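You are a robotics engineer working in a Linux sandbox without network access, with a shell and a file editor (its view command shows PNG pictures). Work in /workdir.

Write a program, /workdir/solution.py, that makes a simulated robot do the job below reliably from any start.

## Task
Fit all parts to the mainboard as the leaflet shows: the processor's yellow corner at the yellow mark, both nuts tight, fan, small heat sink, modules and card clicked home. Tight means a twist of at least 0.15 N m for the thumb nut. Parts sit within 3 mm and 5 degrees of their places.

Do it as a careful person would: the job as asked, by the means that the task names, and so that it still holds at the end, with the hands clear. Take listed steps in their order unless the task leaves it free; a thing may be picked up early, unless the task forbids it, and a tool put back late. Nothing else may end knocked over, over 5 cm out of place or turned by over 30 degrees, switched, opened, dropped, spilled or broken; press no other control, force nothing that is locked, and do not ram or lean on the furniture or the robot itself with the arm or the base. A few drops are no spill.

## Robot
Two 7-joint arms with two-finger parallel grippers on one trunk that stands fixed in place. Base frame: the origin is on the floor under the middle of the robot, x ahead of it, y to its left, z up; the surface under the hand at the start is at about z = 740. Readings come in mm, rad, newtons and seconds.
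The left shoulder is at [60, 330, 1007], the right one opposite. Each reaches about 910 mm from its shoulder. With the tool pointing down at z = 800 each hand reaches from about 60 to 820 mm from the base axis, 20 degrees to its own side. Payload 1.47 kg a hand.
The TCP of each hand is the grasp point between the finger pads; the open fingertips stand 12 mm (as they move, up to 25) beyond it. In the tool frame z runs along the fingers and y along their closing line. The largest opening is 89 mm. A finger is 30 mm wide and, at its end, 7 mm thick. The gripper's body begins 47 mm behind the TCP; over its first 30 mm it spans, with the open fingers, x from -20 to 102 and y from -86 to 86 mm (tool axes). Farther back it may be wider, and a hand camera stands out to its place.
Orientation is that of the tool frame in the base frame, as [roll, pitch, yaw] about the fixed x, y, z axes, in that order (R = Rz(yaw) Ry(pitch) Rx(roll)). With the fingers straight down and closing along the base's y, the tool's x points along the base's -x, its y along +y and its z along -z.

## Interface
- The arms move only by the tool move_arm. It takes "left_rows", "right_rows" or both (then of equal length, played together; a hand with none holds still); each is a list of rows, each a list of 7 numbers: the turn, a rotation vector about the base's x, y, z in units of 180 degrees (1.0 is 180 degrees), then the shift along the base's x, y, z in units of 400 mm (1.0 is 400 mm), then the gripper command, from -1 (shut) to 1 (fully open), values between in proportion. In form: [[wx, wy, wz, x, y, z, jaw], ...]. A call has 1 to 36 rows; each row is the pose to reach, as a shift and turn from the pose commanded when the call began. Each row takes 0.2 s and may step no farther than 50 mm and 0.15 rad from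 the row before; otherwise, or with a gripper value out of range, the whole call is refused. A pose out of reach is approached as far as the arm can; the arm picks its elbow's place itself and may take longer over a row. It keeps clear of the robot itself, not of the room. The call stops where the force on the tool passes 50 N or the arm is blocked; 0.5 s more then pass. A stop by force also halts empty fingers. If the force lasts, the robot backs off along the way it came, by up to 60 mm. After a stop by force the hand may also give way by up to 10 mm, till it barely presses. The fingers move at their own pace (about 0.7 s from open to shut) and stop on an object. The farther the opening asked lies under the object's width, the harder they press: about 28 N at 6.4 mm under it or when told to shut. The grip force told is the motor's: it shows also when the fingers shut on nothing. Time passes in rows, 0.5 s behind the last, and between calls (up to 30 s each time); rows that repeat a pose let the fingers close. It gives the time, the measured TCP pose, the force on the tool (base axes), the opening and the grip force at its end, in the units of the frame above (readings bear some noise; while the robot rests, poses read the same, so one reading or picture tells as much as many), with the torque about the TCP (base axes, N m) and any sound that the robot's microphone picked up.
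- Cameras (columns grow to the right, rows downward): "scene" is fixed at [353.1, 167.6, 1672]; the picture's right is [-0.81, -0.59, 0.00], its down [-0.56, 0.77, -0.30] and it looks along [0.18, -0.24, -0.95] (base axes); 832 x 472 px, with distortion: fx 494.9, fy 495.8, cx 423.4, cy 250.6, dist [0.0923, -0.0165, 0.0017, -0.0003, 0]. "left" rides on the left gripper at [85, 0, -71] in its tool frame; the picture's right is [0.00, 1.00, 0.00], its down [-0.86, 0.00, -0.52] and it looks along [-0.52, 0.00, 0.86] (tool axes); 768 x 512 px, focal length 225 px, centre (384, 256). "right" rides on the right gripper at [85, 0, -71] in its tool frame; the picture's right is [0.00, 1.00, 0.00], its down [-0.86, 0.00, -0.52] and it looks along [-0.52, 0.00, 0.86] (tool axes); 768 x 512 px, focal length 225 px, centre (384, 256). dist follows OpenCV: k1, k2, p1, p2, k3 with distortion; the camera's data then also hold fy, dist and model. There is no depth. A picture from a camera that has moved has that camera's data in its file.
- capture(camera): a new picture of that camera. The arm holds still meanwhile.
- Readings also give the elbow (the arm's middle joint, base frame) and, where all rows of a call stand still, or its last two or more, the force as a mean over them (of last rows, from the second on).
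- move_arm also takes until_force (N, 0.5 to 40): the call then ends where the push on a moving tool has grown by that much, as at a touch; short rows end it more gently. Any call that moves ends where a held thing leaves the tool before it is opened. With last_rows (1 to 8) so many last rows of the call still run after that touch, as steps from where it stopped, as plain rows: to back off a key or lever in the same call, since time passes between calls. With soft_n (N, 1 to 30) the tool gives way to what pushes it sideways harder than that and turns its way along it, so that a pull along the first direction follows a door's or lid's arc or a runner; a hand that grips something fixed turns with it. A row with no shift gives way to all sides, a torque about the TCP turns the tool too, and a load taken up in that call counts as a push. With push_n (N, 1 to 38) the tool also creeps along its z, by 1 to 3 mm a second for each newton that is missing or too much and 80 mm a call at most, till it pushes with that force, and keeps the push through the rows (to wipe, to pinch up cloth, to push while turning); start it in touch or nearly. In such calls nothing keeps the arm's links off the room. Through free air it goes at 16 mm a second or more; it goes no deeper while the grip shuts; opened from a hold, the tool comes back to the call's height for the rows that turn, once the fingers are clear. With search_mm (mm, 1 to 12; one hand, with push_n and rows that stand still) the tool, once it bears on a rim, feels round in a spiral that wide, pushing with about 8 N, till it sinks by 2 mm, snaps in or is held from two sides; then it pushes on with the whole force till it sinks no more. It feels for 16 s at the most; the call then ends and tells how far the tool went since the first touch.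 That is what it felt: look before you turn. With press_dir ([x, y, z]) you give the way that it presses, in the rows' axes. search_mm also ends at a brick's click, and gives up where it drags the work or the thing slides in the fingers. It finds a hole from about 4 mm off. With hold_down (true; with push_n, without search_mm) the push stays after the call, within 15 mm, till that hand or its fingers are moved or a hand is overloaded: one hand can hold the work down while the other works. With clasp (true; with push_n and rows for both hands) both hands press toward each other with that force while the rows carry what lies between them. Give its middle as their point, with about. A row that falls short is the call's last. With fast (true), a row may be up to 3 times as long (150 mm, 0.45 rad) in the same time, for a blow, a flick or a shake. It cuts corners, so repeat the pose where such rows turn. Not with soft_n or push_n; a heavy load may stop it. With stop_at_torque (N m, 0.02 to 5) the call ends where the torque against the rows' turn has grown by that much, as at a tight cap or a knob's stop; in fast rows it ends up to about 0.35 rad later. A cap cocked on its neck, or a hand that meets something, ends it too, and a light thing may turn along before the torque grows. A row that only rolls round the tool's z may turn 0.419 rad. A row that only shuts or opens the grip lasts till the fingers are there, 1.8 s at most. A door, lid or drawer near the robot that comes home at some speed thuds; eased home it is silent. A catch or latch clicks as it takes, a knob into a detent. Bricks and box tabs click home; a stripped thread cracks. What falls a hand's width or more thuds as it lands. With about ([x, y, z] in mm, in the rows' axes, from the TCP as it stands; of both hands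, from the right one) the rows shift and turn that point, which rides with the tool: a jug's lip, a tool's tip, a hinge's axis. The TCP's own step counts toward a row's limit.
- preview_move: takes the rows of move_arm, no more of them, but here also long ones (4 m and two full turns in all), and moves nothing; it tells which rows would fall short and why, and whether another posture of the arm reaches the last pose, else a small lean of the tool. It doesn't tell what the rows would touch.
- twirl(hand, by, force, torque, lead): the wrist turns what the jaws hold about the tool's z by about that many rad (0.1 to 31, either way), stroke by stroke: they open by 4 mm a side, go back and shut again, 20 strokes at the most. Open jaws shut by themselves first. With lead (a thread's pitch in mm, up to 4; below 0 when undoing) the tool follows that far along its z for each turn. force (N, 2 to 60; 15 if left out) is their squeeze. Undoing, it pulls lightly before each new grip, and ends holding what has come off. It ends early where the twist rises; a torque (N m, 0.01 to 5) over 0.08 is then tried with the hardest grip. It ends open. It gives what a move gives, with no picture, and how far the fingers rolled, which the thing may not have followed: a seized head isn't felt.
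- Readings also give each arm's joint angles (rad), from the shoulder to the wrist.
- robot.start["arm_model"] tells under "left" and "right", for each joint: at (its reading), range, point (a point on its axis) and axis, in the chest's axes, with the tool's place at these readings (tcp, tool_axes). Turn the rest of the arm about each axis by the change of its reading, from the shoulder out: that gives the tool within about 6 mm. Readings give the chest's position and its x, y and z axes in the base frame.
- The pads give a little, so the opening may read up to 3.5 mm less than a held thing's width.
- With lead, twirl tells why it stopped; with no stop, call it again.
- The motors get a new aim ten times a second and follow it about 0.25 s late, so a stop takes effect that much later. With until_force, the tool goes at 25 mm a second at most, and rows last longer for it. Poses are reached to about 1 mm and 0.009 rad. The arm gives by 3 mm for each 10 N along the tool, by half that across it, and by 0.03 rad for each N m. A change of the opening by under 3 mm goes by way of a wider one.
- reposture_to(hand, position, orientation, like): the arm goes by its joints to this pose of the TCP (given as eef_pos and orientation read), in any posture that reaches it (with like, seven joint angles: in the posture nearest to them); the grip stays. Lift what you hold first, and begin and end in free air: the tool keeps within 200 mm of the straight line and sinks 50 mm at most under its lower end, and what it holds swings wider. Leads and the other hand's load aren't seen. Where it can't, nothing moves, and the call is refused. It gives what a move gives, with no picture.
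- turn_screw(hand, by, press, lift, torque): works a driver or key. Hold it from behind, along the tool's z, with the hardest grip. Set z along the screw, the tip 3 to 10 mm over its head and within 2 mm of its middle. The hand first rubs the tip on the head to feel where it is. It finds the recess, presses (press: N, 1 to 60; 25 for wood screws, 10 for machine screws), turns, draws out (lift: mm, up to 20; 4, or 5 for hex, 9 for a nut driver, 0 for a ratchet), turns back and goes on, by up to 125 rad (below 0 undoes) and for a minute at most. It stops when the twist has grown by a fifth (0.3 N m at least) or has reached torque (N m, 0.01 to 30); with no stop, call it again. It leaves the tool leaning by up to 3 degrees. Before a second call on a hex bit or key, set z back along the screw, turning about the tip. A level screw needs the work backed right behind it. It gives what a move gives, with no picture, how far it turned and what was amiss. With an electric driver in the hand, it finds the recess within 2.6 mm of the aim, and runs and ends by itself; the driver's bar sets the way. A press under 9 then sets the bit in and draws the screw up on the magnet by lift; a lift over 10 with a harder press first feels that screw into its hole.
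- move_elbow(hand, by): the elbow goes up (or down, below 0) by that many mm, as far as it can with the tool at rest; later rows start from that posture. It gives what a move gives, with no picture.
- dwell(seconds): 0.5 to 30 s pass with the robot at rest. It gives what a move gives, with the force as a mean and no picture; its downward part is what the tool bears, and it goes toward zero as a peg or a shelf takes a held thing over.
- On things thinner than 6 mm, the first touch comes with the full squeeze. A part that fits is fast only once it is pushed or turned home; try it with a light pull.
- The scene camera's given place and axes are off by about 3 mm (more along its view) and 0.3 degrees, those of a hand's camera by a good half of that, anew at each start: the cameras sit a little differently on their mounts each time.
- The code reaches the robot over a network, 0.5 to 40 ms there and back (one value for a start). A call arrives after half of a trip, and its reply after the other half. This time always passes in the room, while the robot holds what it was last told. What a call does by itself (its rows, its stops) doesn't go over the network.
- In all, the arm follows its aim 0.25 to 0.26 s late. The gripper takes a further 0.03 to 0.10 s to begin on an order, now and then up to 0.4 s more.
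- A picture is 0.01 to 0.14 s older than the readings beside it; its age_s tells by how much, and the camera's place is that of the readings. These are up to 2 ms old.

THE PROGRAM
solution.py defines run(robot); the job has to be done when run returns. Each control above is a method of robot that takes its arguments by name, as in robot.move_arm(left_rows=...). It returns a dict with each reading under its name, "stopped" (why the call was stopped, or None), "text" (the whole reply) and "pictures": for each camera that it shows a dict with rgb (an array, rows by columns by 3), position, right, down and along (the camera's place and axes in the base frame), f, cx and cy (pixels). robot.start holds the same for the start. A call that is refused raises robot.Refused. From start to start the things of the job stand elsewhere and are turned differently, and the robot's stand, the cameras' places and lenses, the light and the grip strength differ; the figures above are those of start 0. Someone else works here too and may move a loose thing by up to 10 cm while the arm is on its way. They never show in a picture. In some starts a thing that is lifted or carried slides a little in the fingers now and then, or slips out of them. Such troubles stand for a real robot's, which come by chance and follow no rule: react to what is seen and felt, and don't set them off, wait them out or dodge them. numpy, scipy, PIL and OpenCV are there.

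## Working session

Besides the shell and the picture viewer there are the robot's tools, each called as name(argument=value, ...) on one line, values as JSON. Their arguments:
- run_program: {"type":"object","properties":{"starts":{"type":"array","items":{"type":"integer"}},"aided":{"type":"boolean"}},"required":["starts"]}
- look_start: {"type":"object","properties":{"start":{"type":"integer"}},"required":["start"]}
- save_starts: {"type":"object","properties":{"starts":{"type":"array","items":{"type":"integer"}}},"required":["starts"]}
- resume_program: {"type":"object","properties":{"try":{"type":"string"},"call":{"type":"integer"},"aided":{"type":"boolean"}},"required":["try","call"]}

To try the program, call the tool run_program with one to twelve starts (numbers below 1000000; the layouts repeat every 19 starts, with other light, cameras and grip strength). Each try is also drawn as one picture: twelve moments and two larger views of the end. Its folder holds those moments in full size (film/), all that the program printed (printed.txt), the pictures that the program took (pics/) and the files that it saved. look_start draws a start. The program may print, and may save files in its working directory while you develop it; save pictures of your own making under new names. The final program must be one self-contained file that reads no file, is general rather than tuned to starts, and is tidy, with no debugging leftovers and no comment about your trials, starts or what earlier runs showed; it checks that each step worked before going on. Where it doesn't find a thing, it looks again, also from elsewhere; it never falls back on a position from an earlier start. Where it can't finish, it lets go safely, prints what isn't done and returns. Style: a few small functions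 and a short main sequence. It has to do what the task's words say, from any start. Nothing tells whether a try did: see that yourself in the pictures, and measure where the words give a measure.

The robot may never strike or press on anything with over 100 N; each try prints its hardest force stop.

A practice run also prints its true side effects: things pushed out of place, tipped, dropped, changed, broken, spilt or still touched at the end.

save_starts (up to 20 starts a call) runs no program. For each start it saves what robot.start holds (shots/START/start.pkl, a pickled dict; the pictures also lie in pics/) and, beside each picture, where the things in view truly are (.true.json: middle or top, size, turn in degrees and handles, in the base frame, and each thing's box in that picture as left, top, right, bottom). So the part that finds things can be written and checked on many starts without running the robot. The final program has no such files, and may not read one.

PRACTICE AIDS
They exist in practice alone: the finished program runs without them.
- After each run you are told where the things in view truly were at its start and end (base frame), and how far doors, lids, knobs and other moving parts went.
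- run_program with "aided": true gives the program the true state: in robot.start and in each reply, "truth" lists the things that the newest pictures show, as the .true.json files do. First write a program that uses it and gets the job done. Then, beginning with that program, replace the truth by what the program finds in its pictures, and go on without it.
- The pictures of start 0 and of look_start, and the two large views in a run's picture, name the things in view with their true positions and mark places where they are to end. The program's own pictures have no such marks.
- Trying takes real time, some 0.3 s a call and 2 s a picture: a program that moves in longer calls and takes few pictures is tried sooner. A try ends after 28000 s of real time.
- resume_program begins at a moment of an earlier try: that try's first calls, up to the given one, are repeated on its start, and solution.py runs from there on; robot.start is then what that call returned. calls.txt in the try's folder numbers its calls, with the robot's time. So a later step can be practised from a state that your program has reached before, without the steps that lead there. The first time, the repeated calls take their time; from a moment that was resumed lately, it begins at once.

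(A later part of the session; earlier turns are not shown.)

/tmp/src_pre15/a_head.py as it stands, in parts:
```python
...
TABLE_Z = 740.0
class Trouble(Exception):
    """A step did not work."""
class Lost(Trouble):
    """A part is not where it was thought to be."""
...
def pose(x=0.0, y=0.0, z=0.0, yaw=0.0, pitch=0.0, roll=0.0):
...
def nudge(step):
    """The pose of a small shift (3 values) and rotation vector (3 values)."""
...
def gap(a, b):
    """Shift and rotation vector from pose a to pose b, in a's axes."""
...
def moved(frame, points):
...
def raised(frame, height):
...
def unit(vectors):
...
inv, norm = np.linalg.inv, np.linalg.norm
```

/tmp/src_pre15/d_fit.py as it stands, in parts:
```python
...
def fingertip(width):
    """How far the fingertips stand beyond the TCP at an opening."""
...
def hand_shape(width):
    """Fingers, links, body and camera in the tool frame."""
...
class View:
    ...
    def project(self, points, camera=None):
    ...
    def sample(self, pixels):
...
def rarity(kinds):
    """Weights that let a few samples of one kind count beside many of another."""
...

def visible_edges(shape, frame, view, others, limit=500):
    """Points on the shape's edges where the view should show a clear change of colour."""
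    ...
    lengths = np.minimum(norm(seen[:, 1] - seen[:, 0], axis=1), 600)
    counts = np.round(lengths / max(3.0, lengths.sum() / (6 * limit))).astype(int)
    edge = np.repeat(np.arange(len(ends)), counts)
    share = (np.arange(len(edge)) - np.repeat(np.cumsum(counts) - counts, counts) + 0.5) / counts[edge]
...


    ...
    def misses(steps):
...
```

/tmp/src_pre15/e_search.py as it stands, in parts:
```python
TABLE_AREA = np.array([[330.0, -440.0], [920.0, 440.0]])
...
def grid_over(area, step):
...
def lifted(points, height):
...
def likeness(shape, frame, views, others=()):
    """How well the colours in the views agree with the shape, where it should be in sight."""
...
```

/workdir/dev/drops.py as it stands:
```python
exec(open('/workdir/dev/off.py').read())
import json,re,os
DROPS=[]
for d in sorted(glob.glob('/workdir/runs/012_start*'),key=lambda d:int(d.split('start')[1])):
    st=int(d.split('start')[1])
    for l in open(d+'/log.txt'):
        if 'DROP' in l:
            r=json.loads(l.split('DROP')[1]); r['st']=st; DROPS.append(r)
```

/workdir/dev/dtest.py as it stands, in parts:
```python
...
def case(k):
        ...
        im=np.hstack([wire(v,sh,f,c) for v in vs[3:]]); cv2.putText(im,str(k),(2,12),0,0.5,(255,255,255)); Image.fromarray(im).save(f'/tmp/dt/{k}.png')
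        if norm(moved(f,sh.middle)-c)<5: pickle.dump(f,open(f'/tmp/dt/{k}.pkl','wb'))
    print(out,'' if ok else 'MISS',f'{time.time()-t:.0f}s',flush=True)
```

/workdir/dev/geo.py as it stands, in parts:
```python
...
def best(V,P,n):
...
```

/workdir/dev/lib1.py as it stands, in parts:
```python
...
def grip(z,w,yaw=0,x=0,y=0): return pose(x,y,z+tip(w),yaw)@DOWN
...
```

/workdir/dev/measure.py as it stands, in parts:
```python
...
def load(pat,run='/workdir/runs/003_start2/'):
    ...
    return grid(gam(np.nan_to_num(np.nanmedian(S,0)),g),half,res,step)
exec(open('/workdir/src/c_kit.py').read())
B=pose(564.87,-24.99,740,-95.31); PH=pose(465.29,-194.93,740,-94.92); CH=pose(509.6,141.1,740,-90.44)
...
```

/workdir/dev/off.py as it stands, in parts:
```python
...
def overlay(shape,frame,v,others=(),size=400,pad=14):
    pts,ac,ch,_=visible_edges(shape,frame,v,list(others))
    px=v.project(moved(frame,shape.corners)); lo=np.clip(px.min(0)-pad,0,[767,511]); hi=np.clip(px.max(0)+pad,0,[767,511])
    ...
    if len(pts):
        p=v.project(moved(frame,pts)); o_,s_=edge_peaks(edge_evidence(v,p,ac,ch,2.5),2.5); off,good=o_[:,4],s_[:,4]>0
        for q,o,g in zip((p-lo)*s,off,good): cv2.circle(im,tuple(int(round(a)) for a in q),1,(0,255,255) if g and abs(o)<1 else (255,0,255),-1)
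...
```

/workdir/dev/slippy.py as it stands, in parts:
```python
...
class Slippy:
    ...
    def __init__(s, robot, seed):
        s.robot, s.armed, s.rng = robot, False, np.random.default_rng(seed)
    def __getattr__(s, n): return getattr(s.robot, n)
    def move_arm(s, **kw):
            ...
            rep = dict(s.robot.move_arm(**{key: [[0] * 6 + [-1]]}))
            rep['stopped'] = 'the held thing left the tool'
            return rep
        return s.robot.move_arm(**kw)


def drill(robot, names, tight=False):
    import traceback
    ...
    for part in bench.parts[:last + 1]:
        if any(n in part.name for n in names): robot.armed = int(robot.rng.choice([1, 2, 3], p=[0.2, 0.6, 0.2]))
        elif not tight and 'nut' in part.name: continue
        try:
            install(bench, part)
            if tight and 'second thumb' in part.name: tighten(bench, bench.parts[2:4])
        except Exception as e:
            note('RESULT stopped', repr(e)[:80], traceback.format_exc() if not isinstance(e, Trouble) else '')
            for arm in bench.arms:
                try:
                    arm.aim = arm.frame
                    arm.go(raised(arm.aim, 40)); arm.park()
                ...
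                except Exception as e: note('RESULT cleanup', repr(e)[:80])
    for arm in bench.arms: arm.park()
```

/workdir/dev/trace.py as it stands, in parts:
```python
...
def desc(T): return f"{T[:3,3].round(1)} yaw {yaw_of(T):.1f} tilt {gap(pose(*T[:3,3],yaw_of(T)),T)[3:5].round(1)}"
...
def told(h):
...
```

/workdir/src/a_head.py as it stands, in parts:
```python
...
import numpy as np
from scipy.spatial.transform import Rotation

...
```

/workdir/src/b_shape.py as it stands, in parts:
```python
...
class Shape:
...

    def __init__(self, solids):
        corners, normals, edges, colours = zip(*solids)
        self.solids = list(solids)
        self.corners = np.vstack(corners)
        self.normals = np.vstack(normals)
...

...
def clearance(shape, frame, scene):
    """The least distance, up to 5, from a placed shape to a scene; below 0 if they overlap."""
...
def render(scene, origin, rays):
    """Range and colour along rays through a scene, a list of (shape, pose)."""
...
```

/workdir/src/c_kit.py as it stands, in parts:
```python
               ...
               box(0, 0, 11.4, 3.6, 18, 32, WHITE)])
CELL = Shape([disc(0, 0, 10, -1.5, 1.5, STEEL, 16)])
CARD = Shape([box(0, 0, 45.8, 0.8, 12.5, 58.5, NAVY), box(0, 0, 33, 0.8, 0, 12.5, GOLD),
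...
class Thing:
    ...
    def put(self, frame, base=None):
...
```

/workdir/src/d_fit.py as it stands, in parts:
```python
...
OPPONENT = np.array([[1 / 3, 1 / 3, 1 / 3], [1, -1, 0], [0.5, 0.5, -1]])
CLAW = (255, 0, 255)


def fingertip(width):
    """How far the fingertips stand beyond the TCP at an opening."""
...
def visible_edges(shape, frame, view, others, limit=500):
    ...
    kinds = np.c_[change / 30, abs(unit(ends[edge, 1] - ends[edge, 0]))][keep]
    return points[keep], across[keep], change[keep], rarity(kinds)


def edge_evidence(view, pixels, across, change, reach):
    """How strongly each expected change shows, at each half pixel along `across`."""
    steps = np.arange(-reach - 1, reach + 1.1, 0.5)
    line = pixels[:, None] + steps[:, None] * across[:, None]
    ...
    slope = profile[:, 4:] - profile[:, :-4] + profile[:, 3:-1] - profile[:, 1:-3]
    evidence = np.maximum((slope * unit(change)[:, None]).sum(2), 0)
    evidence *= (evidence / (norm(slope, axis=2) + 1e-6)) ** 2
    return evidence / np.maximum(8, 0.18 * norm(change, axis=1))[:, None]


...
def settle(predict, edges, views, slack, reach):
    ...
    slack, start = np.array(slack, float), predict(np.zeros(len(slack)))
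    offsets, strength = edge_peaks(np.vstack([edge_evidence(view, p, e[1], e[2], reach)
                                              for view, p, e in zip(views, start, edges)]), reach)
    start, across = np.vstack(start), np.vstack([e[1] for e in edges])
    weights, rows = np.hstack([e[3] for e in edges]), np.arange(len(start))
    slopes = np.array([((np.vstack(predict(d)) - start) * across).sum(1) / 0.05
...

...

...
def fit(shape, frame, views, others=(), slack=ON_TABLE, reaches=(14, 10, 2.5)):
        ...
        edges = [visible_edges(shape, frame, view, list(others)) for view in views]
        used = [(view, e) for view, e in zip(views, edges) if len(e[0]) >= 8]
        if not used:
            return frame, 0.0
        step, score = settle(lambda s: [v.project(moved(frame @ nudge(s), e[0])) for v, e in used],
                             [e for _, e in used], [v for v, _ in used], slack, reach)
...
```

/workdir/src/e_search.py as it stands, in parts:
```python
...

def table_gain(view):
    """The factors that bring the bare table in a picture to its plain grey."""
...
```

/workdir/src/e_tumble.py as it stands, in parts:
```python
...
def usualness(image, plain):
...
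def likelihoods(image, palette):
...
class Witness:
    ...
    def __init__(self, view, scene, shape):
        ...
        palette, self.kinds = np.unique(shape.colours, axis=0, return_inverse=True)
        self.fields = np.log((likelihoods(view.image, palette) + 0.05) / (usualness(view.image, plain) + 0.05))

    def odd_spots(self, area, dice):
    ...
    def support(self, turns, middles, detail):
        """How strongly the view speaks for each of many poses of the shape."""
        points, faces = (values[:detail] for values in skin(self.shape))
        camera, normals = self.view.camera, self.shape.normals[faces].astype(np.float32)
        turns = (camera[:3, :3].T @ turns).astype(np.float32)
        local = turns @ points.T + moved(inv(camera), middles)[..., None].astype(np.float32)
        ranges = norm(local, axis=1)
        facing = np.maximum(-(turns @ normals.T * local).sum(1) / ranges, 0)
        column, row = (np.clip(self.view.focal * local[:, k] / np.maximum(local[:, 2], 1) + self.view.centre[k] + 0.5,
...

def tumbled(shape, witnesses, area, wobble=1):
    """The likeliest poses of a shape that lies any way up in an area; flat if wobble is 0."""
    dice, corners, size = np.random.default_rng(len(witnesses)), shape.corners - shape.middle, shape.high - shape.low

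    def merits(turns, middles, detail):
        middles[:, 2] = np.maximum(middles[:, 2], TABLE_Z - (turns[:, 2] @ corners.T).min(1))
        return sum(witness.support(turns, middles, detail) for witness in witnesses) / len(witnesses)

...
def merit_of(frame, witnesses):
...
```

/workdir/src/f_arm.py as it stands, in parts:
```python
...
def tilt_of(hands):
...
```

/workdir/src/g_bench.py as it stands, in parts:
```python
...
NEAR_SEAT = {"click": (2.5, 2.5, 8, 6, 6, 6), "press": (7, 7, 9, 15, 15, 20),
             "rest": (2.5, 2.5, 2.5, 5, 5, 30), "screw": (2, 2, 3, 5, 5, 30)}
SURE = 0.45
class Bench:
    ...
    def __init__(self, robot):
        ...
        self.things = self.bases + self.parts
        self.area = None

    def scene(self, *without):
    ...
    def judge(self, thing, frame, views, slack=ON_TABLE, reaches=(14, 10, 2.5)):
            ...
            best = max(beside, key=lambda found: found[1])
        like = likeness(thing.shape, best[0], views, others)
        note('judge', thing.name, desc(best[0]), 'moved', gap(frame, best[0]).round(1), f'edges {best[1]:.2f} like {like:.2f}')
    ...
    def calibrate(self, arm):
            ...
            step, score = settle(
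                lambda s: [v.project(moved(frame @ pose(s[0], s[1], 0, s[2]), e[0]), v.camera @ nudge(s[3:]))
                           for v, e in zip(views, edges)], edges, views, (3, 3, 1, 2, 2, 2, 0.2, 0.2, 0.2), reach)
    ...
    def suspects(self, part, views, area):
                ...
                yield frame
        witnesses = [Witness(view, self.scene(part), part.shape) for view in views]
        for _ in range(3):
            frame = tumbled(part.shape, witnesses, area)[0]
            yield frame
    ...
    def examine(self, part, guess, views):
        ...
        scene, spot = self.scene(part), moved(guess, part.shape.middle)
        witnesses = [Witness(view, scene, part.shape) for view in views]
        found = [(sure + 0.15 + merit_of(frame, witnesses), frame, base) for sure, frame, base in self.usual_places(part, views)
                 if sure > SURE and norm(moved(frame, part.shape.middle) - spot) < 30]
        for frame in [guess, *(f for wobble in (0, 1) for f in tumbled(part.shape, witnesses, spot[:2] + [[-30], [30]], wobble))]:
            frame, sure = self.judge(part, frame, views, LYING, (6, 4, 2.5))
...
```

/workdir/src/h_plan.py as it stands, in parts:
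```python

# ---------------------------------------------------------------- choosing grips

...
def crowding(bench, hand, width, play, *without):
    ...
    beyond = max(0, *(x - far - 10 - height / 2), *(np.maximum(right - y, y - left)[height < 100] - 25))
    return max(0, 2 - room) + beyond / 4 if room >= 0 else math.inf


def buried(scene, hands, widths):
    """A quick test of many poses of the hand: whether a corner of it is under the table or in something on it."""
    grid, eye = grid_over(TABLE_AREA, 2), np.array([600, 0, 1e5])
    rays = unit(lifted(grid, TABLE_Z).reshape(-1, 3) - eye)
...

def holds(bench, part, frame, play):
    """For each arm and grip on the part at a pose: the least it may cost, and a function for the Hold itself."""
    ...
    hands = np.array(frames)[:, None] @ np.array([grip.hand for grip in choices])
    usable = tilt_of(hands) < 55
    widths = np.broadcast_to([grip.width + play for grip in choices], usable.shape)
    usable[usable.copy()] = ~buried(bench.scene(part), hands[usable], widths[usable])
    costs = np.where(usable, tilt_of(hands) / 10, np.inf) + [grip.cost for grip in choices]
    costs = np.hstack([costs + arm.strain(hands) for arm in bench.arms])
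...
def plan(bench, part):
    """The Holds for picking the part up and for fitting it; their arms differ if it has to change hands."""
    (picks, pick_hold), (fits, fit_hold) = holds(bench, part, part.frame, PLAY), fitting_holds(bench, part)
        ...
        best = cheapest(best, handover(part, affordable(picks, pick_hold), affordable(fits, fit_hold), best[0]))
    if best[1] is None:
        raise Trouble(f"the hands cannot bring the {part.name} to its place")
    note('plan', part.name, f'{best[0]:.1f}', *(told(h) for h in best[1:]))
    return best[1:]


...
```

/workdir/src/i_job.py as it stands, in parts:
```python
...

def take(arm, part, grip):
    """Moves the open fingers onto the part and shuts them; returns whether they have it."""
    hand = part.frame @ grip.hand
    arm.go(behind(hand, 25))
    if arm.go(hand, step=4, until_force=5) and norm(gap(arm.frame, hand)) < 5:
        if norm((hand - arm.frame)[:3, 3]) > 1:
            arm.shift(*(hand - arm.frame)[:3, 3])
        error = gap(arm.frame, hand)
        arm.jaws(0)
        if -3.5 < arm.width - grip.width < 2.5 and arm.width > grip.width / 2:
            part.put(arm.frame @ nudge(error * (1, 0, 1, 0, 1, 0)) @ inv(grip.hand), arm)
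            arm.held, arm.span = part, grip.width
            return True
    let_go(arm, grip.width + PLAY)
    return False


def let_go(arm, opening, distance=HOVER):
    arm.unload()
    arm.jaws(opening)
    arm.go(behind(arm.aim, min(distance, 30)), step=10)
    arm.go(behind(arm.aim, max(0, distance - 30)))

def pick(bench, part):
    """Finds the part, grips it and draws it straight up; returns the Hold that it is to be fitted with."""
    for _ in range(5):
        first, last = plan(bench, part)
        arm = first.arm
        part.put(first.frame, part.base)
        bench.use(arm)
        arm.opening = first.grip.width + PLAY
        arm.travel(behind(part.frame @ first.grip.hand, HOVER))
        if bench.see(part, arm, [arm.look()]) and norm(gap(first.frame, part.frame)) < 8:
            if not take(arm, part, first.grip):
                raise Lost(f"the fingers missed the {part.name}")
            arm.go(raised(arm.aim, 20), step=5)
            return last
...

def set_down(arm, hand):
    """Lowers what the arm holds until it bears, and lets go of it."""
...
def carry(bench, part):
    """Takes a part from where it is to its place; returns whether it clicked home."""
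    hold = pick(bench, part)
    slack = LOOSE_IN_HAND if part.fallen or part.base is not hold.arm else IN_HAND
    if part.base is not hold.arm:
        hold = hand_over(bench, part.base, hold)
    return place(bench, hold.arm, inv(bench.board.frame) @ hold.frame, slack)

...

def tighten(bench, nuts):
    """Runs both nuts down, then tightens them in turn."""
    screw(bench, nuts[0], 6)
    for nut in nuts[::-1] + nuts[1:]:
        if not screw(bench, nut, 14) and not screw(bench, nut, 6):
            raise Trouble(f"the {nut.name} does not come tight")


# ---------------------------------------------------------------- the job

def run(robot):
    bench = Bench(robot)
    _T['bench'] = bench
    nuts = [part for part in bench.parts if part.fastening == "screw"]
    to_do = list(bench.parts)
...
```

View /tmp/a.png

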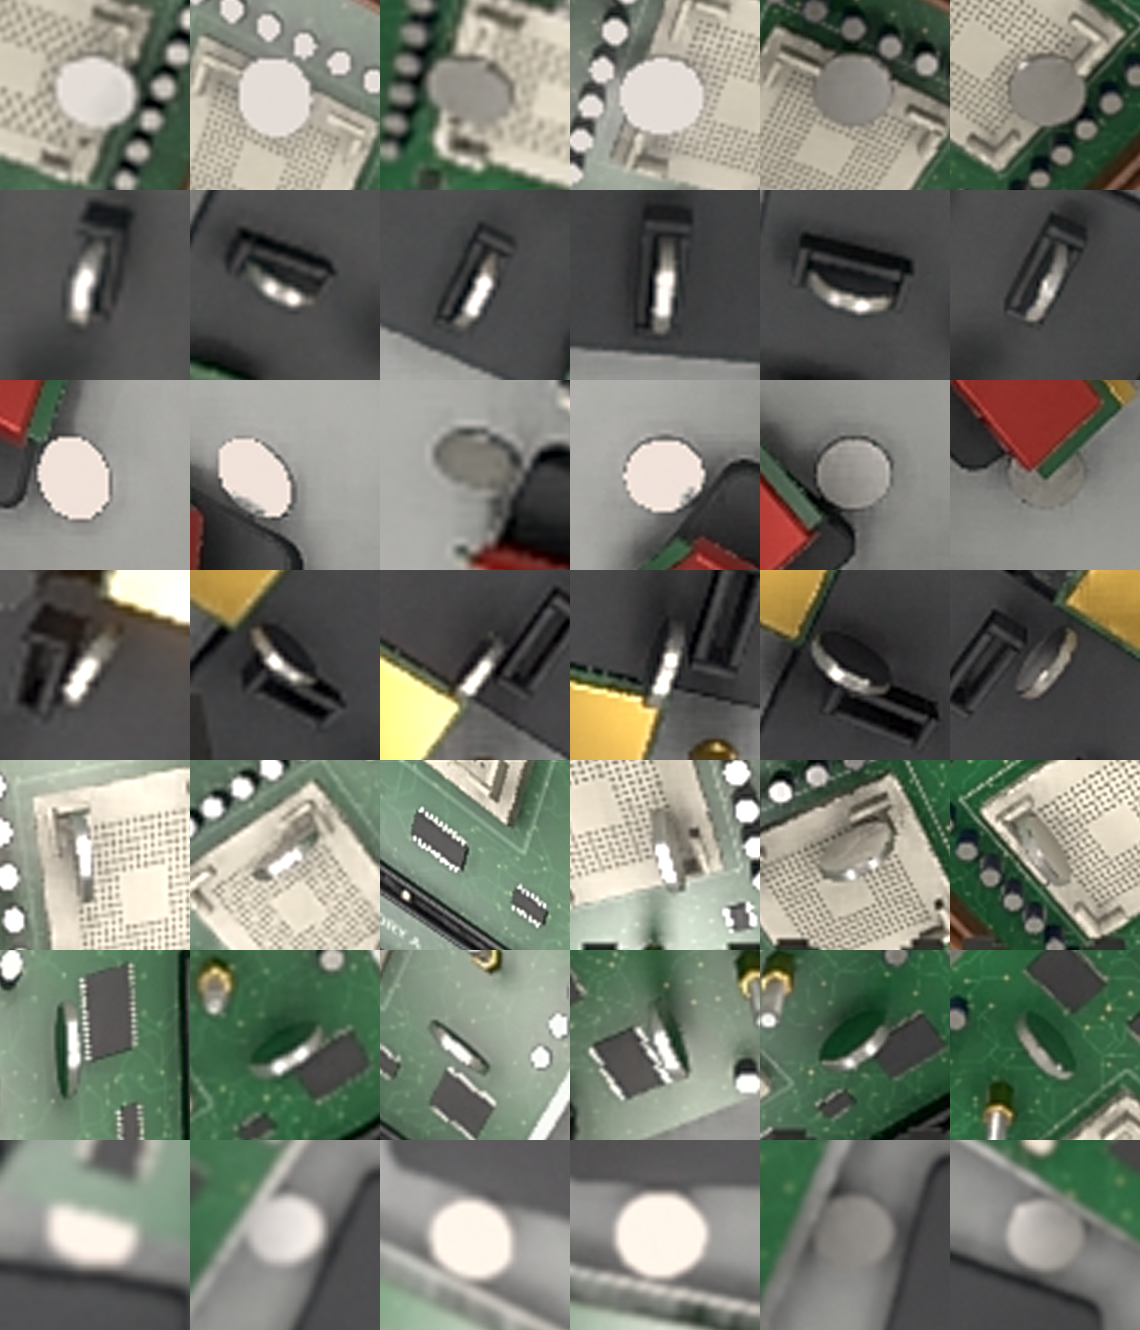

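```bash
cd /workdir; export OMP_NUM_THREADS=1; rm -rf /tmp/src_017; cp -r src /tmp/src_017; python3 - <<'E'
import re
def sub(f,a,b,n=1):
    s=open('src/'+f).read(); assert s.count(a)>=1,(f,a); open('src/'+f,'w').write(s.replace(a,b) if n==0 else s.replace(a,b,n))
# shiny flag
sub('b_shape.py','''    def __init__(self, solids):
        corners, normals, edges, colours = zip(*solids)
        self.solids = list(solids)
''','''    def __init__(self, solids, shiny=False):
        corners, normals, edges, colours = zip(*solids)
        self.shiny = shiny      # whether it mirrors what is round it
''')
sub('c_kit.py','STEEL, 16)])','STEEL, 16)], shiny=True)')
sub('d_fit.py','''    return points[keep], across[keep], change[keep], rarity(kinds)


def edge_evidence(view, pixels, across, change, reach):
    """How strongly each expected change shows, at each half pixel along `across`."""
''','''    return Edges(points[keep], across[keep], change[keep], rarity(kinds), shape.shiny)


def edge_evidence(view, pixels, edges, reach):
    """How strongly each expected change shows, at each half pixel across its edge."""
    _, across, change, _, either_way = edges
''')
sub('d_fit.py','''    evidence = np.maximum((slope * unit(change)[:, None]).sum(2), 0)
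''','''    evidence = (slope * unit(change)[:, None]).sum(2)
    evidence = np.maximum(evidence, -0.6 * either_way * evidence)
''')
sub('d_fit.py','edge_evidence(view, p, e[1], e[2], reach)','edge_evidence(view, p, e, reach)')
sub('d_fit.py','np.vstack([e[1] for e in edges])','np.vstack([e.across for e in edges])')
sub('d_fit.py','np.hstack([e[3] for e in edges])','np.hstack([e.weights for e in edges])')
sub('d_fit.py','len(e[0]) >= 8','len(e.points) >= 8')
sub('d_fit.py','nudge(s), e[0]))','nudge(s), e.points))')
sub('g_bench.py','s[2]), e[0])','s[2]), e.points)')
sub('d_fit.py','''CLAW = (255, 0, 255)
''','''CLAW = (255, 0, 255)

Edges = collections.namedtuple("Edges", "points across change weights either_way")
''')
sub('g_bench.py','like = likeness(thing.shape, best[0], views, others)','like = 1 if thing.shape.shiny else likeness(thing.shape, best[0], views, others)')
# ground
sub('e_search.py','''def table_gain(view):''','''def depth_gauge(scene):
    """A function that tells how deep points lie under the table, or under what is on it."""
    grid, eye = grid_over(TABLE_AREA, 2), np.array([600, 0, 1e5])
    rays = unit(lifted(grid, TABLE_Z).reshape(-1, 3) - eye)
    heights = np.maximum(eye[2] + render(scene, eye, rays)[0] * rays[:, 2], TABLE_Z)
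    heights = cv2.erode(heights.reshape(grid.shape[:2]), np.ones((3, 3)))

    def depth(points):
        cells = np.clip(np.round((points[..., :2] - TABLE_AREA[0]) / 2).astype(int), 0, np.array(heights.shape) - 1)
        return heights[cells[..., 0], cells[..., 1]] - points[..., 2]
    return depth


def table_gain(view):''')
s=open('src/h_plan.py').read()
i=s.index('    grid, eye = grid_over(TABLE_AREA, 2)'); j=s.index('def holds(')
s=s[:i]+'''    depth, (widths, kinds) = depth_gauge(scene), np.unique(widths, return_inverse=True)
    corners = np.array([hand_shape(round(width)).corners for width in widths]).swapaxes(0, 1)
    return np.any([depth((hands[:, :3, :3] @ corner[kinds, :, None])[..., 0] + hands[:, :3, 3]) > 0.5 for corner in corners], 0)


'''+s[j:]
open('src/h_plan.py','w').write(s)
sub('e_tumble.py','''def tumbled(shape, witnesses, area, wobble=1):''','''def tumbled(shape, witnesses, depth, area, wobble=1):''')
sub('e_tumble.py','''shape.corners - shape.middle, shape.high - shape.low
''','''shape.corners - shape.middle, shape.high - shape.low
    corners = corners[ConvexHull(corners).vertices]
''')
sub('e_tumble.py','''        middles[:, 2] = np.maximum(middles[:, 2], TABLE_Z - (turns[:, 2] @ corners.T).min(1))
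''','''        middles[:, 2] += np.maximum(depth(corners @ turns.swapaxes(1, 2) + middles[:, None]).max(1) - 0.5, 0)
''')
sub('a_head.py','from scipy.spatial.transform','from scipy.spatial import ConvexHull\nfrom scipy.spatial.transform')
sub('e_tumble.py','''        turns = (camera[:3, :3].T @ turns).astype(np.float32)
''','''        telling = np.clip(2 * turns[:, 2] @ normals.T - 0.3, 0, 1) if self.shape.shiny else 1
        turns = (camera[:3, :3].T @ turns).astype(np.float32)
''')
sub('e_tumble.py','facing = np.maximum(-(turns @ normals.T * local).sum(1) / ranges, 0)','facing = telling * np.maximum(-(turns @ normals.T * local).sum(1) / ranges, 0)')
sub('e_tumble.py','"""How strongly the view speaks for each of many poses of the shape."""','"""How strongly the view speaks for each of many poses of the shape.  Shiny sides only mirror the ground."""')
sub('g_bench.py','''        witnesses = [Witness(view, self.scene(part), part.shape) for view in views]
        for _ in range(3):
            frame = tumbled(part.shape, witnesses, area)[0]''','''        scene = self.scene(part)
        witnesses, depth = [Witness(view, scene, part.shape) for view in views], depth_gauge(scene)
        for _ in range(3):
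            frame = tumbled(part.shape, witnesses, depth, area)[0]''')
sub('g_bench.py','''        witnesses = [Witness(view, scene, part.shape) for view in views]
        found''','''        witnesses, depth = [Witness(view, scene, part.shape) for view in views], depth_gauge(scene)
        found''')
sub('g_bench.py','tumbled(part.shape, witnesses, spot[:2]','tumbled(part.shape, witnesses, depth, spot[:2]')
s=open('dev/off.py').read()
s=s.replace("pts,ac,ch,_=visible_edges(shape,frame,v,list(others))","E=visible_edges(shape,frame,v,list(others)); pts=E.points").replace("edge_evidence(v,p,ac,ch,2.5)","edge_evidence(v,p,E,2.5)")
open('dev/off.py','w').write(s)
E
grep -n 'solids' src/*.py | grep -v 'def \|"""' | head; (python3 dev/dtest.py gc 0,21,39,47 & python3 dev/dtest.py gc 50,62,72; wait)
```

```text
src/a_head.py:3:Every thing is described by a few convex solids.  The hand cameras find a thing
src/b_shape.py:43:        corners, normals, edges, colours = zip(*solids)
src/d_fit.py:18:    solids = [box(7, 0, 30, 50, -77, -45, CLAW), box(0, 0, 50, 55, -220, -77, CLAW),
src/d_fit.py:25:        solids.append((corners[:, [2, 0, 1]], normals[:, [2, 0, 1]], edges, colour))
src/d_fit.py:26:    return Shape(solids)
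50 lock cell t74  /231 /292 /175 MISS 23s
0 lock cell t90  /0 0.87  err 1.1 t177  34s
21 lock cell t45  /0 1.13 parts holder err 0.4 t90  22s
62 lock cell t19  /128 /0 0.69  err 0.9 t91  37s
72 lock cell t90  /0 0.91  err 0.6 t1  30s
39 lock cell t90  /1 /256 /241 MISS 40s
47 lock cell t27  /2 0.79  err 0.4 t90  29s
```

```bash
cd /workdir; export OMP_NUM_THREADS=1; cat > /tmp/a.py <<'E'
import sys; sys.argv=['x']; __name__='m'
exec(open('/workdir/dev/dtest.py').read())
def note(*a): print(*a)
r,b,part,vs,c=case(39)
sc=b.scene(part); ws=[Witness(v,sc,CELL) for v in vs[3:]]; d=depth_gauge(sc)
for w in (0,1):
    for f in tumbled(CELL,ws,d,c[:2]+[[-30],[30]],w)[:4]:
        g,s=b.judge(part,f,vs[3:],LYING,(6,4,2.5)); print('   ',desc(f),merit_of(f,ws),merit_of(g,ws),clearance(CELL,g,sc))
f=pose(*c); b.judge(part,f,vs[3:],LYING,(6,4,2.5)); print(merit_of(f,ws),[merit_of(f,[w]) for w in ws])
E
python3 /tmp/a.py
```

```text
judge clock cell [552.5 120.8 782.4] yaw 91.1 tilt [-1.1 92.1] moved [-4.2 -0.9 -2.3  0.7  2.2 -1.5] edges 0.20 like 1.00
    [551.5 123.  778.3] yaw 91.8 tilt [ 0. 90.] 0.023685843388588423 -0.022809707793080742 -2.9203696808809196
judge clock cell [555.2 120.3 781.2] yaw -89.6 tilt [-1.4 87.6] moved [-3.1  1.3  2.3 -1.2 -2.4 -1.7] edges 0.25 like 1.00
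    [553.9 122.7 778.1] yaw -90.8 tilt [-0. 90.] 0.023203497172263183 -0.01854741498183771 -2.4755861488740365
judge clock cell [555.1 120.1 780.7] yaw -15.5 tilt [  16.4 -121.1] moved [-3.5  2.2 -2.7  2.5 -0.2  0.7] edges 0.19 like 1.00
    [551.5 122.7 778.5] yaw -0.0 tilt [   0.9 -126.9] 0.021722291722941017 -0.017561698748207104 -2.205110097804398
judge clock cell [552.4 120.7 782.3] yaw -88.2 tilt [ 1.1 87.6] moved [-4.1  0.9  2.4  0.  -2.4  1.3] edges 0.21 like 1.00
    [551.5 123.  778.3] yaw -88.2 tilt [-0. 90.] 0.0231949218608955 -0.021459736713965127 -2.9970494316090397
judge clock cell [577.3 113.1 747.6] yaw -96.7 tilt [ -16.8 -135.3] moved [ 1.   1.8  0.1 -0.1  0.1  0.5] edges 0.00 like 1.00
    [575.5 112.5 748.4] yaw -96.1 tilt [ -16.8 -135.2] 0.034630353109323886 0.030881446469751214 4.872543626640628
judge clock cell [575.6 112.6 748.5] yaw -13.6 tilt [  14.8 -132.7] moved [ 0.  0.  0. -0. -0. -0.] edges 0.00 like 1.00
    [575.6 112.6 748.5] yaw -13.6 tilt [  14.8 -132.7] 0.03424253845439492 0.03424253845439492 4.396140173269046
judge clock cell [575.7 113.  748.2] yaw 83.8 tilt [ 39.3 -32.9] moved [-0.  0.  0. -0.  0.  0.] edges 0.00 like 1.00
    [575.7 113.  748.2] yaw 83.8 tilt [ 39.3 -32.9] 0.03381156873181252 0.03381156873181252 3.4460061092525223
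judge clock cell [577.2 113.  747.6] yaw 83.0 tilt [ 39.5 -35.1] moved [ 0.9 -1.7 -0.  -0.  -0.  -0.8] edges 0.00 like 1.00
    [575.5 112.5 748.4] yaw 83.9 tilt [ 39.  -35.7] 0.032002721087690485 0.027638889212192302 4.697737062962835
judge clock cell [574. 115. 742.] yaw -0.0 tilt [0. 0.] moved [0. 0. 0. 0. 0. 0.] edges 0.00 like 1.00
-0.00806190530730104 [np.float64(0.18900509754583258), np.float64(-0.07388065609115006), np.float64(-0.13931015737658564)]
```

```bash
cd /workdir; export OMP_NUM_THREADS=1; cat > /tmp/a.py <<'E'
import sys; sys.argv=['x']; __name__='m'
exec(open('/workdir/dev/dtest.py').read())
r,b,part,vs,c=case(39)
sc=b.scene(part); f=pose(*c)
for v in vs[3:]:
    print(len(visible_edges(CELL,f,v,sc).points),len(visible_edges(CELL,f,v,[]).points), v.project(c), v.sample(v.project(c)[None,None]), v.sample(v.project(c+[14,-6,0])[None,None]), v.sample(v.project(c+[-10,-12,0])[None,None]))
print([(t.name,desc(t.frame)) for t in b.things if t.known and norm(t.frame[:2,3]-c[:2])<90])
ims=[overlay(CELL,f,v,sc,300,25) for v in vs[3:]]
Image.fromarray(np.hstack(ims).astype(np.uint8)).save('/tmp/a.png')
E
python3 /tmp/a.py
```

```text
7 9 [384.05 231.67] [[[236.99 219.82 209.1 ]]] [[[155.47 154.47 150.35]]] [[[94.22 93.19 91.42]]]
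7 10 [385.46 234.25] [[[130.06 126.81 121.35]]] [[[125.69 126.26 121.82]]] [[[75.24 76.27 73.74]]]
6 9 [383.57 233.86] [[[31.38 54.49 34.54]]] [[[125.1  125.32 121.14]]] [[[98.37 98.23 94.68]]]
[('first memory module', '[500.9 133.  747.7] yaw -8.4 tilt [12.8  0.6]')]
```

```bash
cd /workdir; export OMP_NUM_THREADS=1; cat > dev/sub.py <<'E'
def sub(f,a,b,n=1):
    p='/workdir/src/'+f; s=open(p).read(); assert s.count(a)>=1,(f,a); open(p,'w').write(s.replace(a,b) if n==0 else s.replace(a,b,n))
def cut(f,a,b,new):
    p='/workdir/src/'+f; s=open(p).read(); i=s.index(a); j=s.index(b,i) if b else len(s); open(p,'w').write(s[:i]+new+s[j:])
E
python3 - <<'E'
exec(open('/workdir/dev/sub.py').read())
sub('d_fit.py','''    counts = np.round(lengths / max(3.0, lengths.sum() / (6 * limit))).astype(int)
''','''    counts = np.round(lengths / np.clip(3.0, lengths.sum() / 3000, lengths.sum() / 150 + 0.1)).astype(int)
''')
sub('d_fit.py','def visible_edges(shape, frame, view, others, limit=500):','def visible_edges(shape, frame, view, others):')
sub('e_tumble.py','''        self.fields = np.log((likelihoods(view.image, palette) + 0.05) / (usualness(view.image, plain) + 0.05))
''','''        likely = likelihoods(view.image, palette) * (1.6 if shape.shiny else 1)
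        self.fields = np.log((likely + 0.05) / (usualness(view.image, plain) + 0.05))
''')
E
(python3 dev/dtest.py gc 0,21,39,47 & python3 dev/dtest.py gc 50,62,72; wait)
```

```text
50 lock cell t74  /231 /176 /291 MISS 23s
0 lock cell t90  /1 1.13  err 0.6 t178  35s
62 lock cell t19  /128 /66 /71 MISS 19s
21 lock cell t45  /0 1.14  err 47.3 t175  24s
72 lock cell t90  /1 1.09  err 0.6 t179  34s
39 lock cell t90  /0 0.86  err 1.4 t177  29s
47 lock cell t27  /246 /53 /247 MISS 21s
```

```bash
cd /workdir; export OMP_NUM_THREADS=1; cp /tmp/dt/21.png /tmp/a.png; python3 - <<'E'
exec(open('/workdir/dev/sub.py').read())
sub('e_tumble.py','''        likely = likelihoods(view.image, palette) * (1.6 if shape.shiny else 1)
        self.fields = np.log((likely + 0.05) / (usualness(view.image, plain) + 0.05))
''','''        self.fields = np.log((likelihoods(view.image, palette) + 0.05) / (usualness(view.image, plain) + 0.05))
''')
E
(python3 dev/dtest.py gc 0,21,39,47 & python3 dev/dtest.py gc 50,62,72; wait)
```

```text
50 lock cell t74  /231 /292 /175 MISS 24s
0 lock cell t90  /0 0.98  err 1.1 t177  39s
21 lock cell t45  /0 1.11 parts holder err 0.5 t90  24s
62 lock cell t19  /128 /0 0.67  err 1.1 t91  41s
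39 lock cell t90  /1 0.57  err 8.8 t51  36s
72 lock cell t90  /0 0.92  err 0.6 t1  38s
47 lock cell t27  /2 0.79  err 0.3 t89  37s
```

View /tmp/a.png

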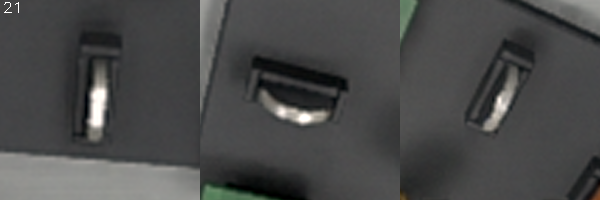

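```bash
cd /workdir; export OMP_NUM_THREADS=1; python3 - <<'E'
exec(open('/workdir/dev/sub.py').read())
cut('i_job.py','def take(','def let_go(','''def take(arm, part, grip):
    """Shuts the fingers on the part, a little deeper if they slide off; returns whether they have it."""
    arm.go(behind(part.frame @ grip.hand, 25))
    for hand in (behind(part.frame @ grip.hand, -deeper) for deeper in (0, 1.3)):
        arm.go(hand, step=4, until_force=5)
        if norm(gap(arm.frame, hand)) > 4.5:
            break
        if norm((hand - arm.frame)[:3, 3]) > 1:
            arm.shift(*(hand - arm.frame)[:3, 3])
        error = gap(arm.frame, hand)
        arm.jaws(0)
        if -3.5 < arm.width - grip.width < 2.5 and arm.width > grip.width / 2:
            part.put(arm.frame @ nudge(error * (1, 0, 1, 0, 1, 0)) @ inv(grip.hand), arm)
            arm.held, arm.span = part, grip.width
            return True
        arm.jaws(grip.width + PLAY)
    let_go(arm, grip.width + PLAY)
    return False


''')
sub('i_job.py','''            if not take(arm, part, first.grip):
                raise''','''            if not take(arm, part, first.grip):
                bench.misses.append(part.frame @ first.grip.hand)
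                raise''')
sub('g_bench.py','''        self.area = None
''','''        self.area = None    # the corners of the part of the table that the work takes up
        self.misses = []    # poses of a hand in which it failed to grip
''')
sub('h_plan.py','''    return max(0, 2 - room) + beyond / 4 if room >= 0 else math.inf
''','''    missed = sum(norm(gap(hand, miss)) < 25 for miss in bench.misses)
    return max(0, 2 - room) + beyond / 4 + 10 * missed if room >= 0 else math.inf
''')
cut('i_job.py','def set_down(','# ------','''def set_down(bench, arm):
    """Lays what the arm holds on the freest bit of the table."""
    part, spots = arm.held, grid_over(bench.area + MARGIN * (0, 0.5), 10).reshape(-1, 2)
    dots = np.vstack([moved(frame, shape.dots[::3])[:, :2] for shape, frame in bench.scene(part)])
    hands = [arm.upright(*spot, TABLE_Z + 40, 0) for spot in spots]
    hand = cheapest(*((arm.strain(hand) - norm(dots - hand[:2, 3], axis=1).min(), hand) for hand in hands))[1]
    corners = np.vstack([hand_shape(round(arm.width)).corners, moved(part.place, part.shape.corners)])
    hand = raised(hand, TABLE_Z - moved(hand, corners)[:, 2].min())
    arm.travel(raised(hand, 25))
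    arm.go(raised(hand, -5), step=3, until_force=3)
    arm.release().fallen = True
    let_go(arm, arm.span + PLAY)


''')
cut('i_job.py','def tighten(','# ------','''def tighten(bench, nuts):
    """Runs the first nut down, then tightens both in turn.  A nut that has come off is put on again."""
    screw(bench, nuts[0], 6)
    for nut in nuts[::-1] + nuts[1:]:
        for _ in range(4):
            if screw(bench, nut, 14):
                break
            bench.find_fallen(nut)
            install(bench, nut)
        else:
            raise Trouble(f"the {nut.name} does not come tight")


''')
sub('g_bench.py','"screw": (2, 2, 3, 5, 5, 30)','"screw": (2, 2, 8, 6, 6, 30)')
sub('i_job.py','''    for arm in bench.arms:
        arm.park()
''','''    for arm in bench.arms:
        clear_away(bench, arm)
''')
sub('i_job.py','''def run(robot):''','''def clear_away(bench, arm):
    """Frees a hand of what it still holds, and takes it away from the work."""
    try:
        if arm.held:
            arm.unload()
            set_down(bench, arm)
        arm.park()
    except Trouble as trouble:
        print(f"While clearing away, {trouble}.")


def run(robot):''')
E
cat > /tmp/x18.py <<'E'
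E
cat dev/slippy.py > /tmp/x18.py; echo "def run(robot): drill(robot, ('cell',))" >> /tmp/x18.py
python3 - <<'E'
s=open('/workdir/dev/slippy.py').read()
i=s.index("            for arm in bench.arms:\n                try:"); j=s.index("    for arm in bench.arms: arm.park()")
s=s[:i]+"            for arm in bench.arms: clear_away(bench, arm)\n"+s[j:]
open('/workdir/dev/slippy.py','w').write(s)
E
(cat dev/slippy.py; echo "def run(robot): drill(robot, ('cell',))") > /tmp/x18.py; dev/build.sh /tmp/x18.py
```

```text
1637 solution.py
```

```bash
cd /workdir; export OMP_NUM_THREADS=1; python3 - <<'E'
exec(open('/workdir/dev/sub.py').read())
sub('h_plan.py','''    if best[1] is None:
        raise Trouble(f"the hands cannot bring the {part.name} to its place")
    note('plan', part.name, f'{best[0]:.1f}', *(told(h) for h in best[1:]))
    return best[1:]
''','''    if best[1] is None:
        best = LIMIT, next(iter(affordable(picks, pick_hold)), None), None
    note('plan', part.name, f'{best[0]:.1f}', *(told(h) for h in best[1:] if h))
    return best[1:]
''')
sub('h_plan.py','''    """The Holds for picking the part up and for fitting it; their arms differ if it has to change hands."""''',
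'''    """The Holds for picking the part up and for fitting it, or None; their arms differ if it has to change hands."""''')
sub('i_job.py','''        first, last = plan(bench, part)
''','''        first, last = plan(bench, part)
        if first is None:
            shove(bench, part)
            raise Lost(f"the {part.name} had to be pushed free")
''')
sub('i_job.py','''    hold = pick(bench, part)
''','''    hold = pick(bench, part)
    if hold is None:
        set_down(bench, part.base)
        raise Lost(f"the {part.name} had to be laid down")
''')
sub('i_job.py','''def pick(bench, part):''','''def shove(bench, part):
    """Sweeps the shut fingers through a part that lies where they cannot grip it."""
    arm, middle = bench.nearest_arm(part.frame), moved(part.frame, part.shape.middle)
    corners, sweeps = moved(part.frame, part.shape.dots), []
    for twist, angle, depth in itertools.product(range(-90, 90, 30), range(0, 360, 20), (2, 5, 9)):
        way, hand = pose(yaw=angle)[:3, 0], arm.upright(*middle[:2], corners[:, 2].max() - depth + fingertip(0), twist)
        back = ((middle - corners[corners[:, 2] > corners[:, 2].max() - depth - 1]) @ way).max()
        back += abs(in_axes(hand, way)) @ (15.5, 8, 0) + 3
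        path = [pose(*way * along) @ hand for along in np.linspace(-back, 30 - back, 4)]
        cost = sum(crowding(bench, frame, 0, 0, part) for frame in path) + arm.strain(hand) + 10 / depth
        cost -= clearance(part.shape, pose(*way * 12, ) @ raised(part.frame, 5), bench.scene(part))
        sweeps.append((cost, path[0], path[-1]))
    cost, start, end = cheapest(*sweeps)
    if cost > LIMIT:
        raise Trouble(f"the {part.name} lies out of the fingers' reach")
    note('RESULT shove', part.name, round(cost, 1), desc(start), desc(end))
    bench.misses.append(start)
    arm.opening = 0
    arm.travel(raised(start, HOVER))
    arm.go(start, end, step=3, until_force=5)
    arm.unload()
    arm.go(raised(arm.aim, HOVER), step=10)


def pick(bench, part):''')
s=open('/workdir/dev/slippy.py').read()
s=s.replace("            rep['stopped'] = 'the held thing left the tool'\n","            rep['stopped'] = 'the held thing left the tool'\n            if s.more: s.more -= 1; s.armed = int(s.rng.choice([2, 3]))\n")
s=s.replace("s.robot, s.armed, s.rng =","s.more = 0; s.robot, s.armed, s.rng =").replace("tight=False):","tight=False, more=0):").replace("p=[0.2, 0.6, 0.2]))","p=[0.2, 0.6, 0.2])); robot.more = more")
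s=s.replace("        try:\n            install(bench, part)","        else: robot.armed = 0\n        try:\n            install(bench, part)")
open('/workdir/dev/slippy.py','w').write(s)
E
sed -i 's/pose(\*way \* 12, )/pose(*way * 12)/' src/i_job.py
(cat dev/slippy.py; echo "def run(robot): drill(robot, ('cell',), more=1)") > /tmp/x18.py; dev/build.sh /tmp/x18.py
cat > /tmp/a.py <<'E'
import sys; sys.argv=['x']; __name__='m'
exec(open('/workdir/dev/dtest.py').read())
def note(*a): print(*a)
class Stop(Exception): pass
def tr(s,g): raise Stop
Arm.travel=tr; Bench.use=lambda s,a:None
for k in (0,21,47,62,72,6,30):
    r,b,part,vs,c=case(k); part.put(pickle.load(open(f'/tmp/dt/{k}.pkl','rb'))); t=time.time()
    print(k,desc(part.frame)); f,l=plan(b,part); t1=time.time()
    try: shove(b,part)
    except Stop: pass
    except Trouble as e: print(e)
    print(f'   {t1-t:.0f}s {time.time()-t1:.0f}s')
E
python3 /tmp/a.py
```

```text
1669 solution.py
0 [578.7 -20.2 762.7] yaw 98.4 tilt [  0.  178.1]
plan clock cell 80.0
the clock cell lies out of the fingers' reach
   24s 3s
21 [ 535.8 -180.6  757.9] yaw 116.5 tilt [ 25.  113.5]
plan clock cell 12.3 [r 5.8 w3 tip [ 2. -0.  0.] tilt 0 st 423 tw -74] [r 6.5 w3 tip [ 2. -0.  0.] tilt 0 st 594 tw -49]
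RESULT shove clock cell -1.5 [ 557.6 -172.6  783.3] yaw -162.6 tilt [  0. 180.] [ 529.5 -182.9  783.3] yaw -162.6 tilt [  0. 180.]
   5s 12s
47 [ 511.2 -185.8  758.2] yaw -13.0 tilt [-28.2  86. ]
plan clock cell 12.8 [r 6.0 w3 tip [ 1.5 -1.8  0. ] tilt 4 st 386 tw 118] [r 6.8 w3 tip [ 1.5 -1.8  0. ] tilt 5 st 601 tw -61]
RESULT shove clock cell -1.9 [ 489.6 -178.   783.5] yaw -162.3 tilt [  0. 180.] [ 517.8 -188.2  783.5] yaw -162.3 tilt [  0. 180.]
   3s 10s
62 [595.3   3.  764.7] yaw 2.9 tilt [-20.2  89.6]
plan clock cell 14.6 [l 8.0 w3 tip [ 1.8 -1.5  0. ] tilt 21 st 508 tw 109] [l 6.6 w3 tip [ 1.8 -1.5  0. ] tilt 5 st 539 tw -70]
RESULT shove clock cell -0.1 [581.7 -20.6 790.1] yaw 118.6 tilt [   0. -180.] [596.7   5.4 790.1] yaw 118.6 tilt [   0. -180.]
   12s 11s
72 [ 544.3 -116.5  741.8] yaw 171.2 tilt [ 0.9 -0.3]
plan clock cell 80.0
RESULT shove clock cell 12.8 [ 515.  -116.5  765.8] yaw 173.8 tilt [   0. -180.] [ 545.  -116.5  765.8] yaw 173.8 tilt [   0. -180.]
   14s 2s
6 [528.3  74.7 740.7] yaw 4.4 tilt [-57.7  -0.7]
plan video card 80.0
RESULT shove video card 4.5 [577.5  79.4 788.2] yaw 153.5 tilt [   0. -180.] [549.3  89.6 788.2] yaw 153.5 tilt [   0. -180.]
   7s 9s
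30 [492.4 102.8 748.3] yaw -3.7 tilt [62.5  0.4]
plan video card 80.0
RESULT shove video card 2.6 [556.6  75.8 791.5] yaw 149.5 tilt [   0. -180.] [526.6  75.8 791.5] yaw 149.5 tilt [   0. -180.]
   1s 10s
```

```bash
cd /workdir; export OMP_NUM_THREADS=1; python3 - <<'E'
exec(open('/workdir/dev/sub.py').read())
sub('i_job.py','+ arm.strain(hand) + 10 / depth','+ arm.strain(hand) + 10 / depth + back / 5')
sub('h_plan.py','usable = tilt_of(hands) < 55','usable = tilt_of(hands) < 66')
sub('h_plan.py','np.where(usable, tilt_of(hands) / 10, np.inf)','np.where(usable, tilt_of(hands) / 10 + np.maximum(tilt_of(hands) - 55, 0), np.inf)')
E
cat /tmp/p3.py; sed -i 's/(0,21,47,62,72,6,30)/(6,30,72)/' /tmp/a.py; python3 /tmp/a.py
```

```text
exec(open('/workdir/dev/dtest.py').read().split("if __name__")[0])
for k in (range(int(sys.argv[1]),int(sys.argv[2])) if len(sys.argv)==3 else map(int,sys.argv[1].split(','))):
    r=DROPS[k]; b=fake(r['st']); T={t.name:t for t in b.things}; part=T[r['name']]
    try: f=pickle.load(open(f'/tmp/dt/{k}.pkl','rb'))
    except: print(k,'no pose'); continue
    if norm(moved(f,part.shape.middle)-r['truth']['centre'])>5: print(k,r['name'],'bad pose'); continue
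    part.put(f); t=time.time(); room=clearance(part.shape,f,b.scene(part))
    done=[]
    for p in b.parts[:b.parts.index(part)]:
        if clearance(p.shape,b.board.frame@p.seat,[(part.shape,f)])>0: p.put(b.board.frame@p.seat,b.board)
        else: p.place=None
    try:
        h=plan(b,part); o=f'{"HAND" if h[0].arm is not h[1].arm else "    "} {told(h[0])} {told(h[1])}'
    except Trouble as e:
        pk=affordable(*holds(b,part,part.frame,PLAY)); o=f'NONE picks {len(pk)} '+(told(cheapest(*pk)) if pk else '')
    print(k,f"{r['name'][-9:]:9s} t{r['truth']['tilt']} z{r['truth']['centre'][2]-740:.0f}",re.sub(r' +',' ',o),f'{time.time()-t:.0f}s',flush=True)
6 [528.3  74.7 740.7] yaw 4.4 tilt [-57.7  -0.7]
plan video card 80.0
RESULT shove video card 11.7 [512.1  73.7 792.2] yaw -176.5 tilt [  0. 180.] [527.1  99.6 792.2] yaw -176.5 tilt [  0. 180.]
   17s 7s
30 [492.4 102.8 748.3] yaw -3.7 tilt [62.5  0.4]
plan video card 37.0 [l 25.5 w2 tip [-22.    0.   51.4] tilt 64 st 520 tw 42] [l 11.4 w2 tip [-22.    0.   51.4] tilt 20 st 570 tw -81]
RESULT shove video card 6.4 [492.   82.1 795.5] yaw 89.5 tilt [   0. -180.] [486.8  52.5 795.5] yaw 89.5 tilt [   0. -180.]
   1s 7s
72 [ 544.3 -116.5  741.8] yaw 171.2 tilt [ 0.9 -0.3]
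plan clock cell 80.0
RESULT shove clock cell 18.7 [ 515.  -116.5  765.8] yaw 173.8 tilt [   0. -180.] [ 545.  -116.5  765.8] yaw 173.8 tilt [   0. -180.]
   13s 1s
```

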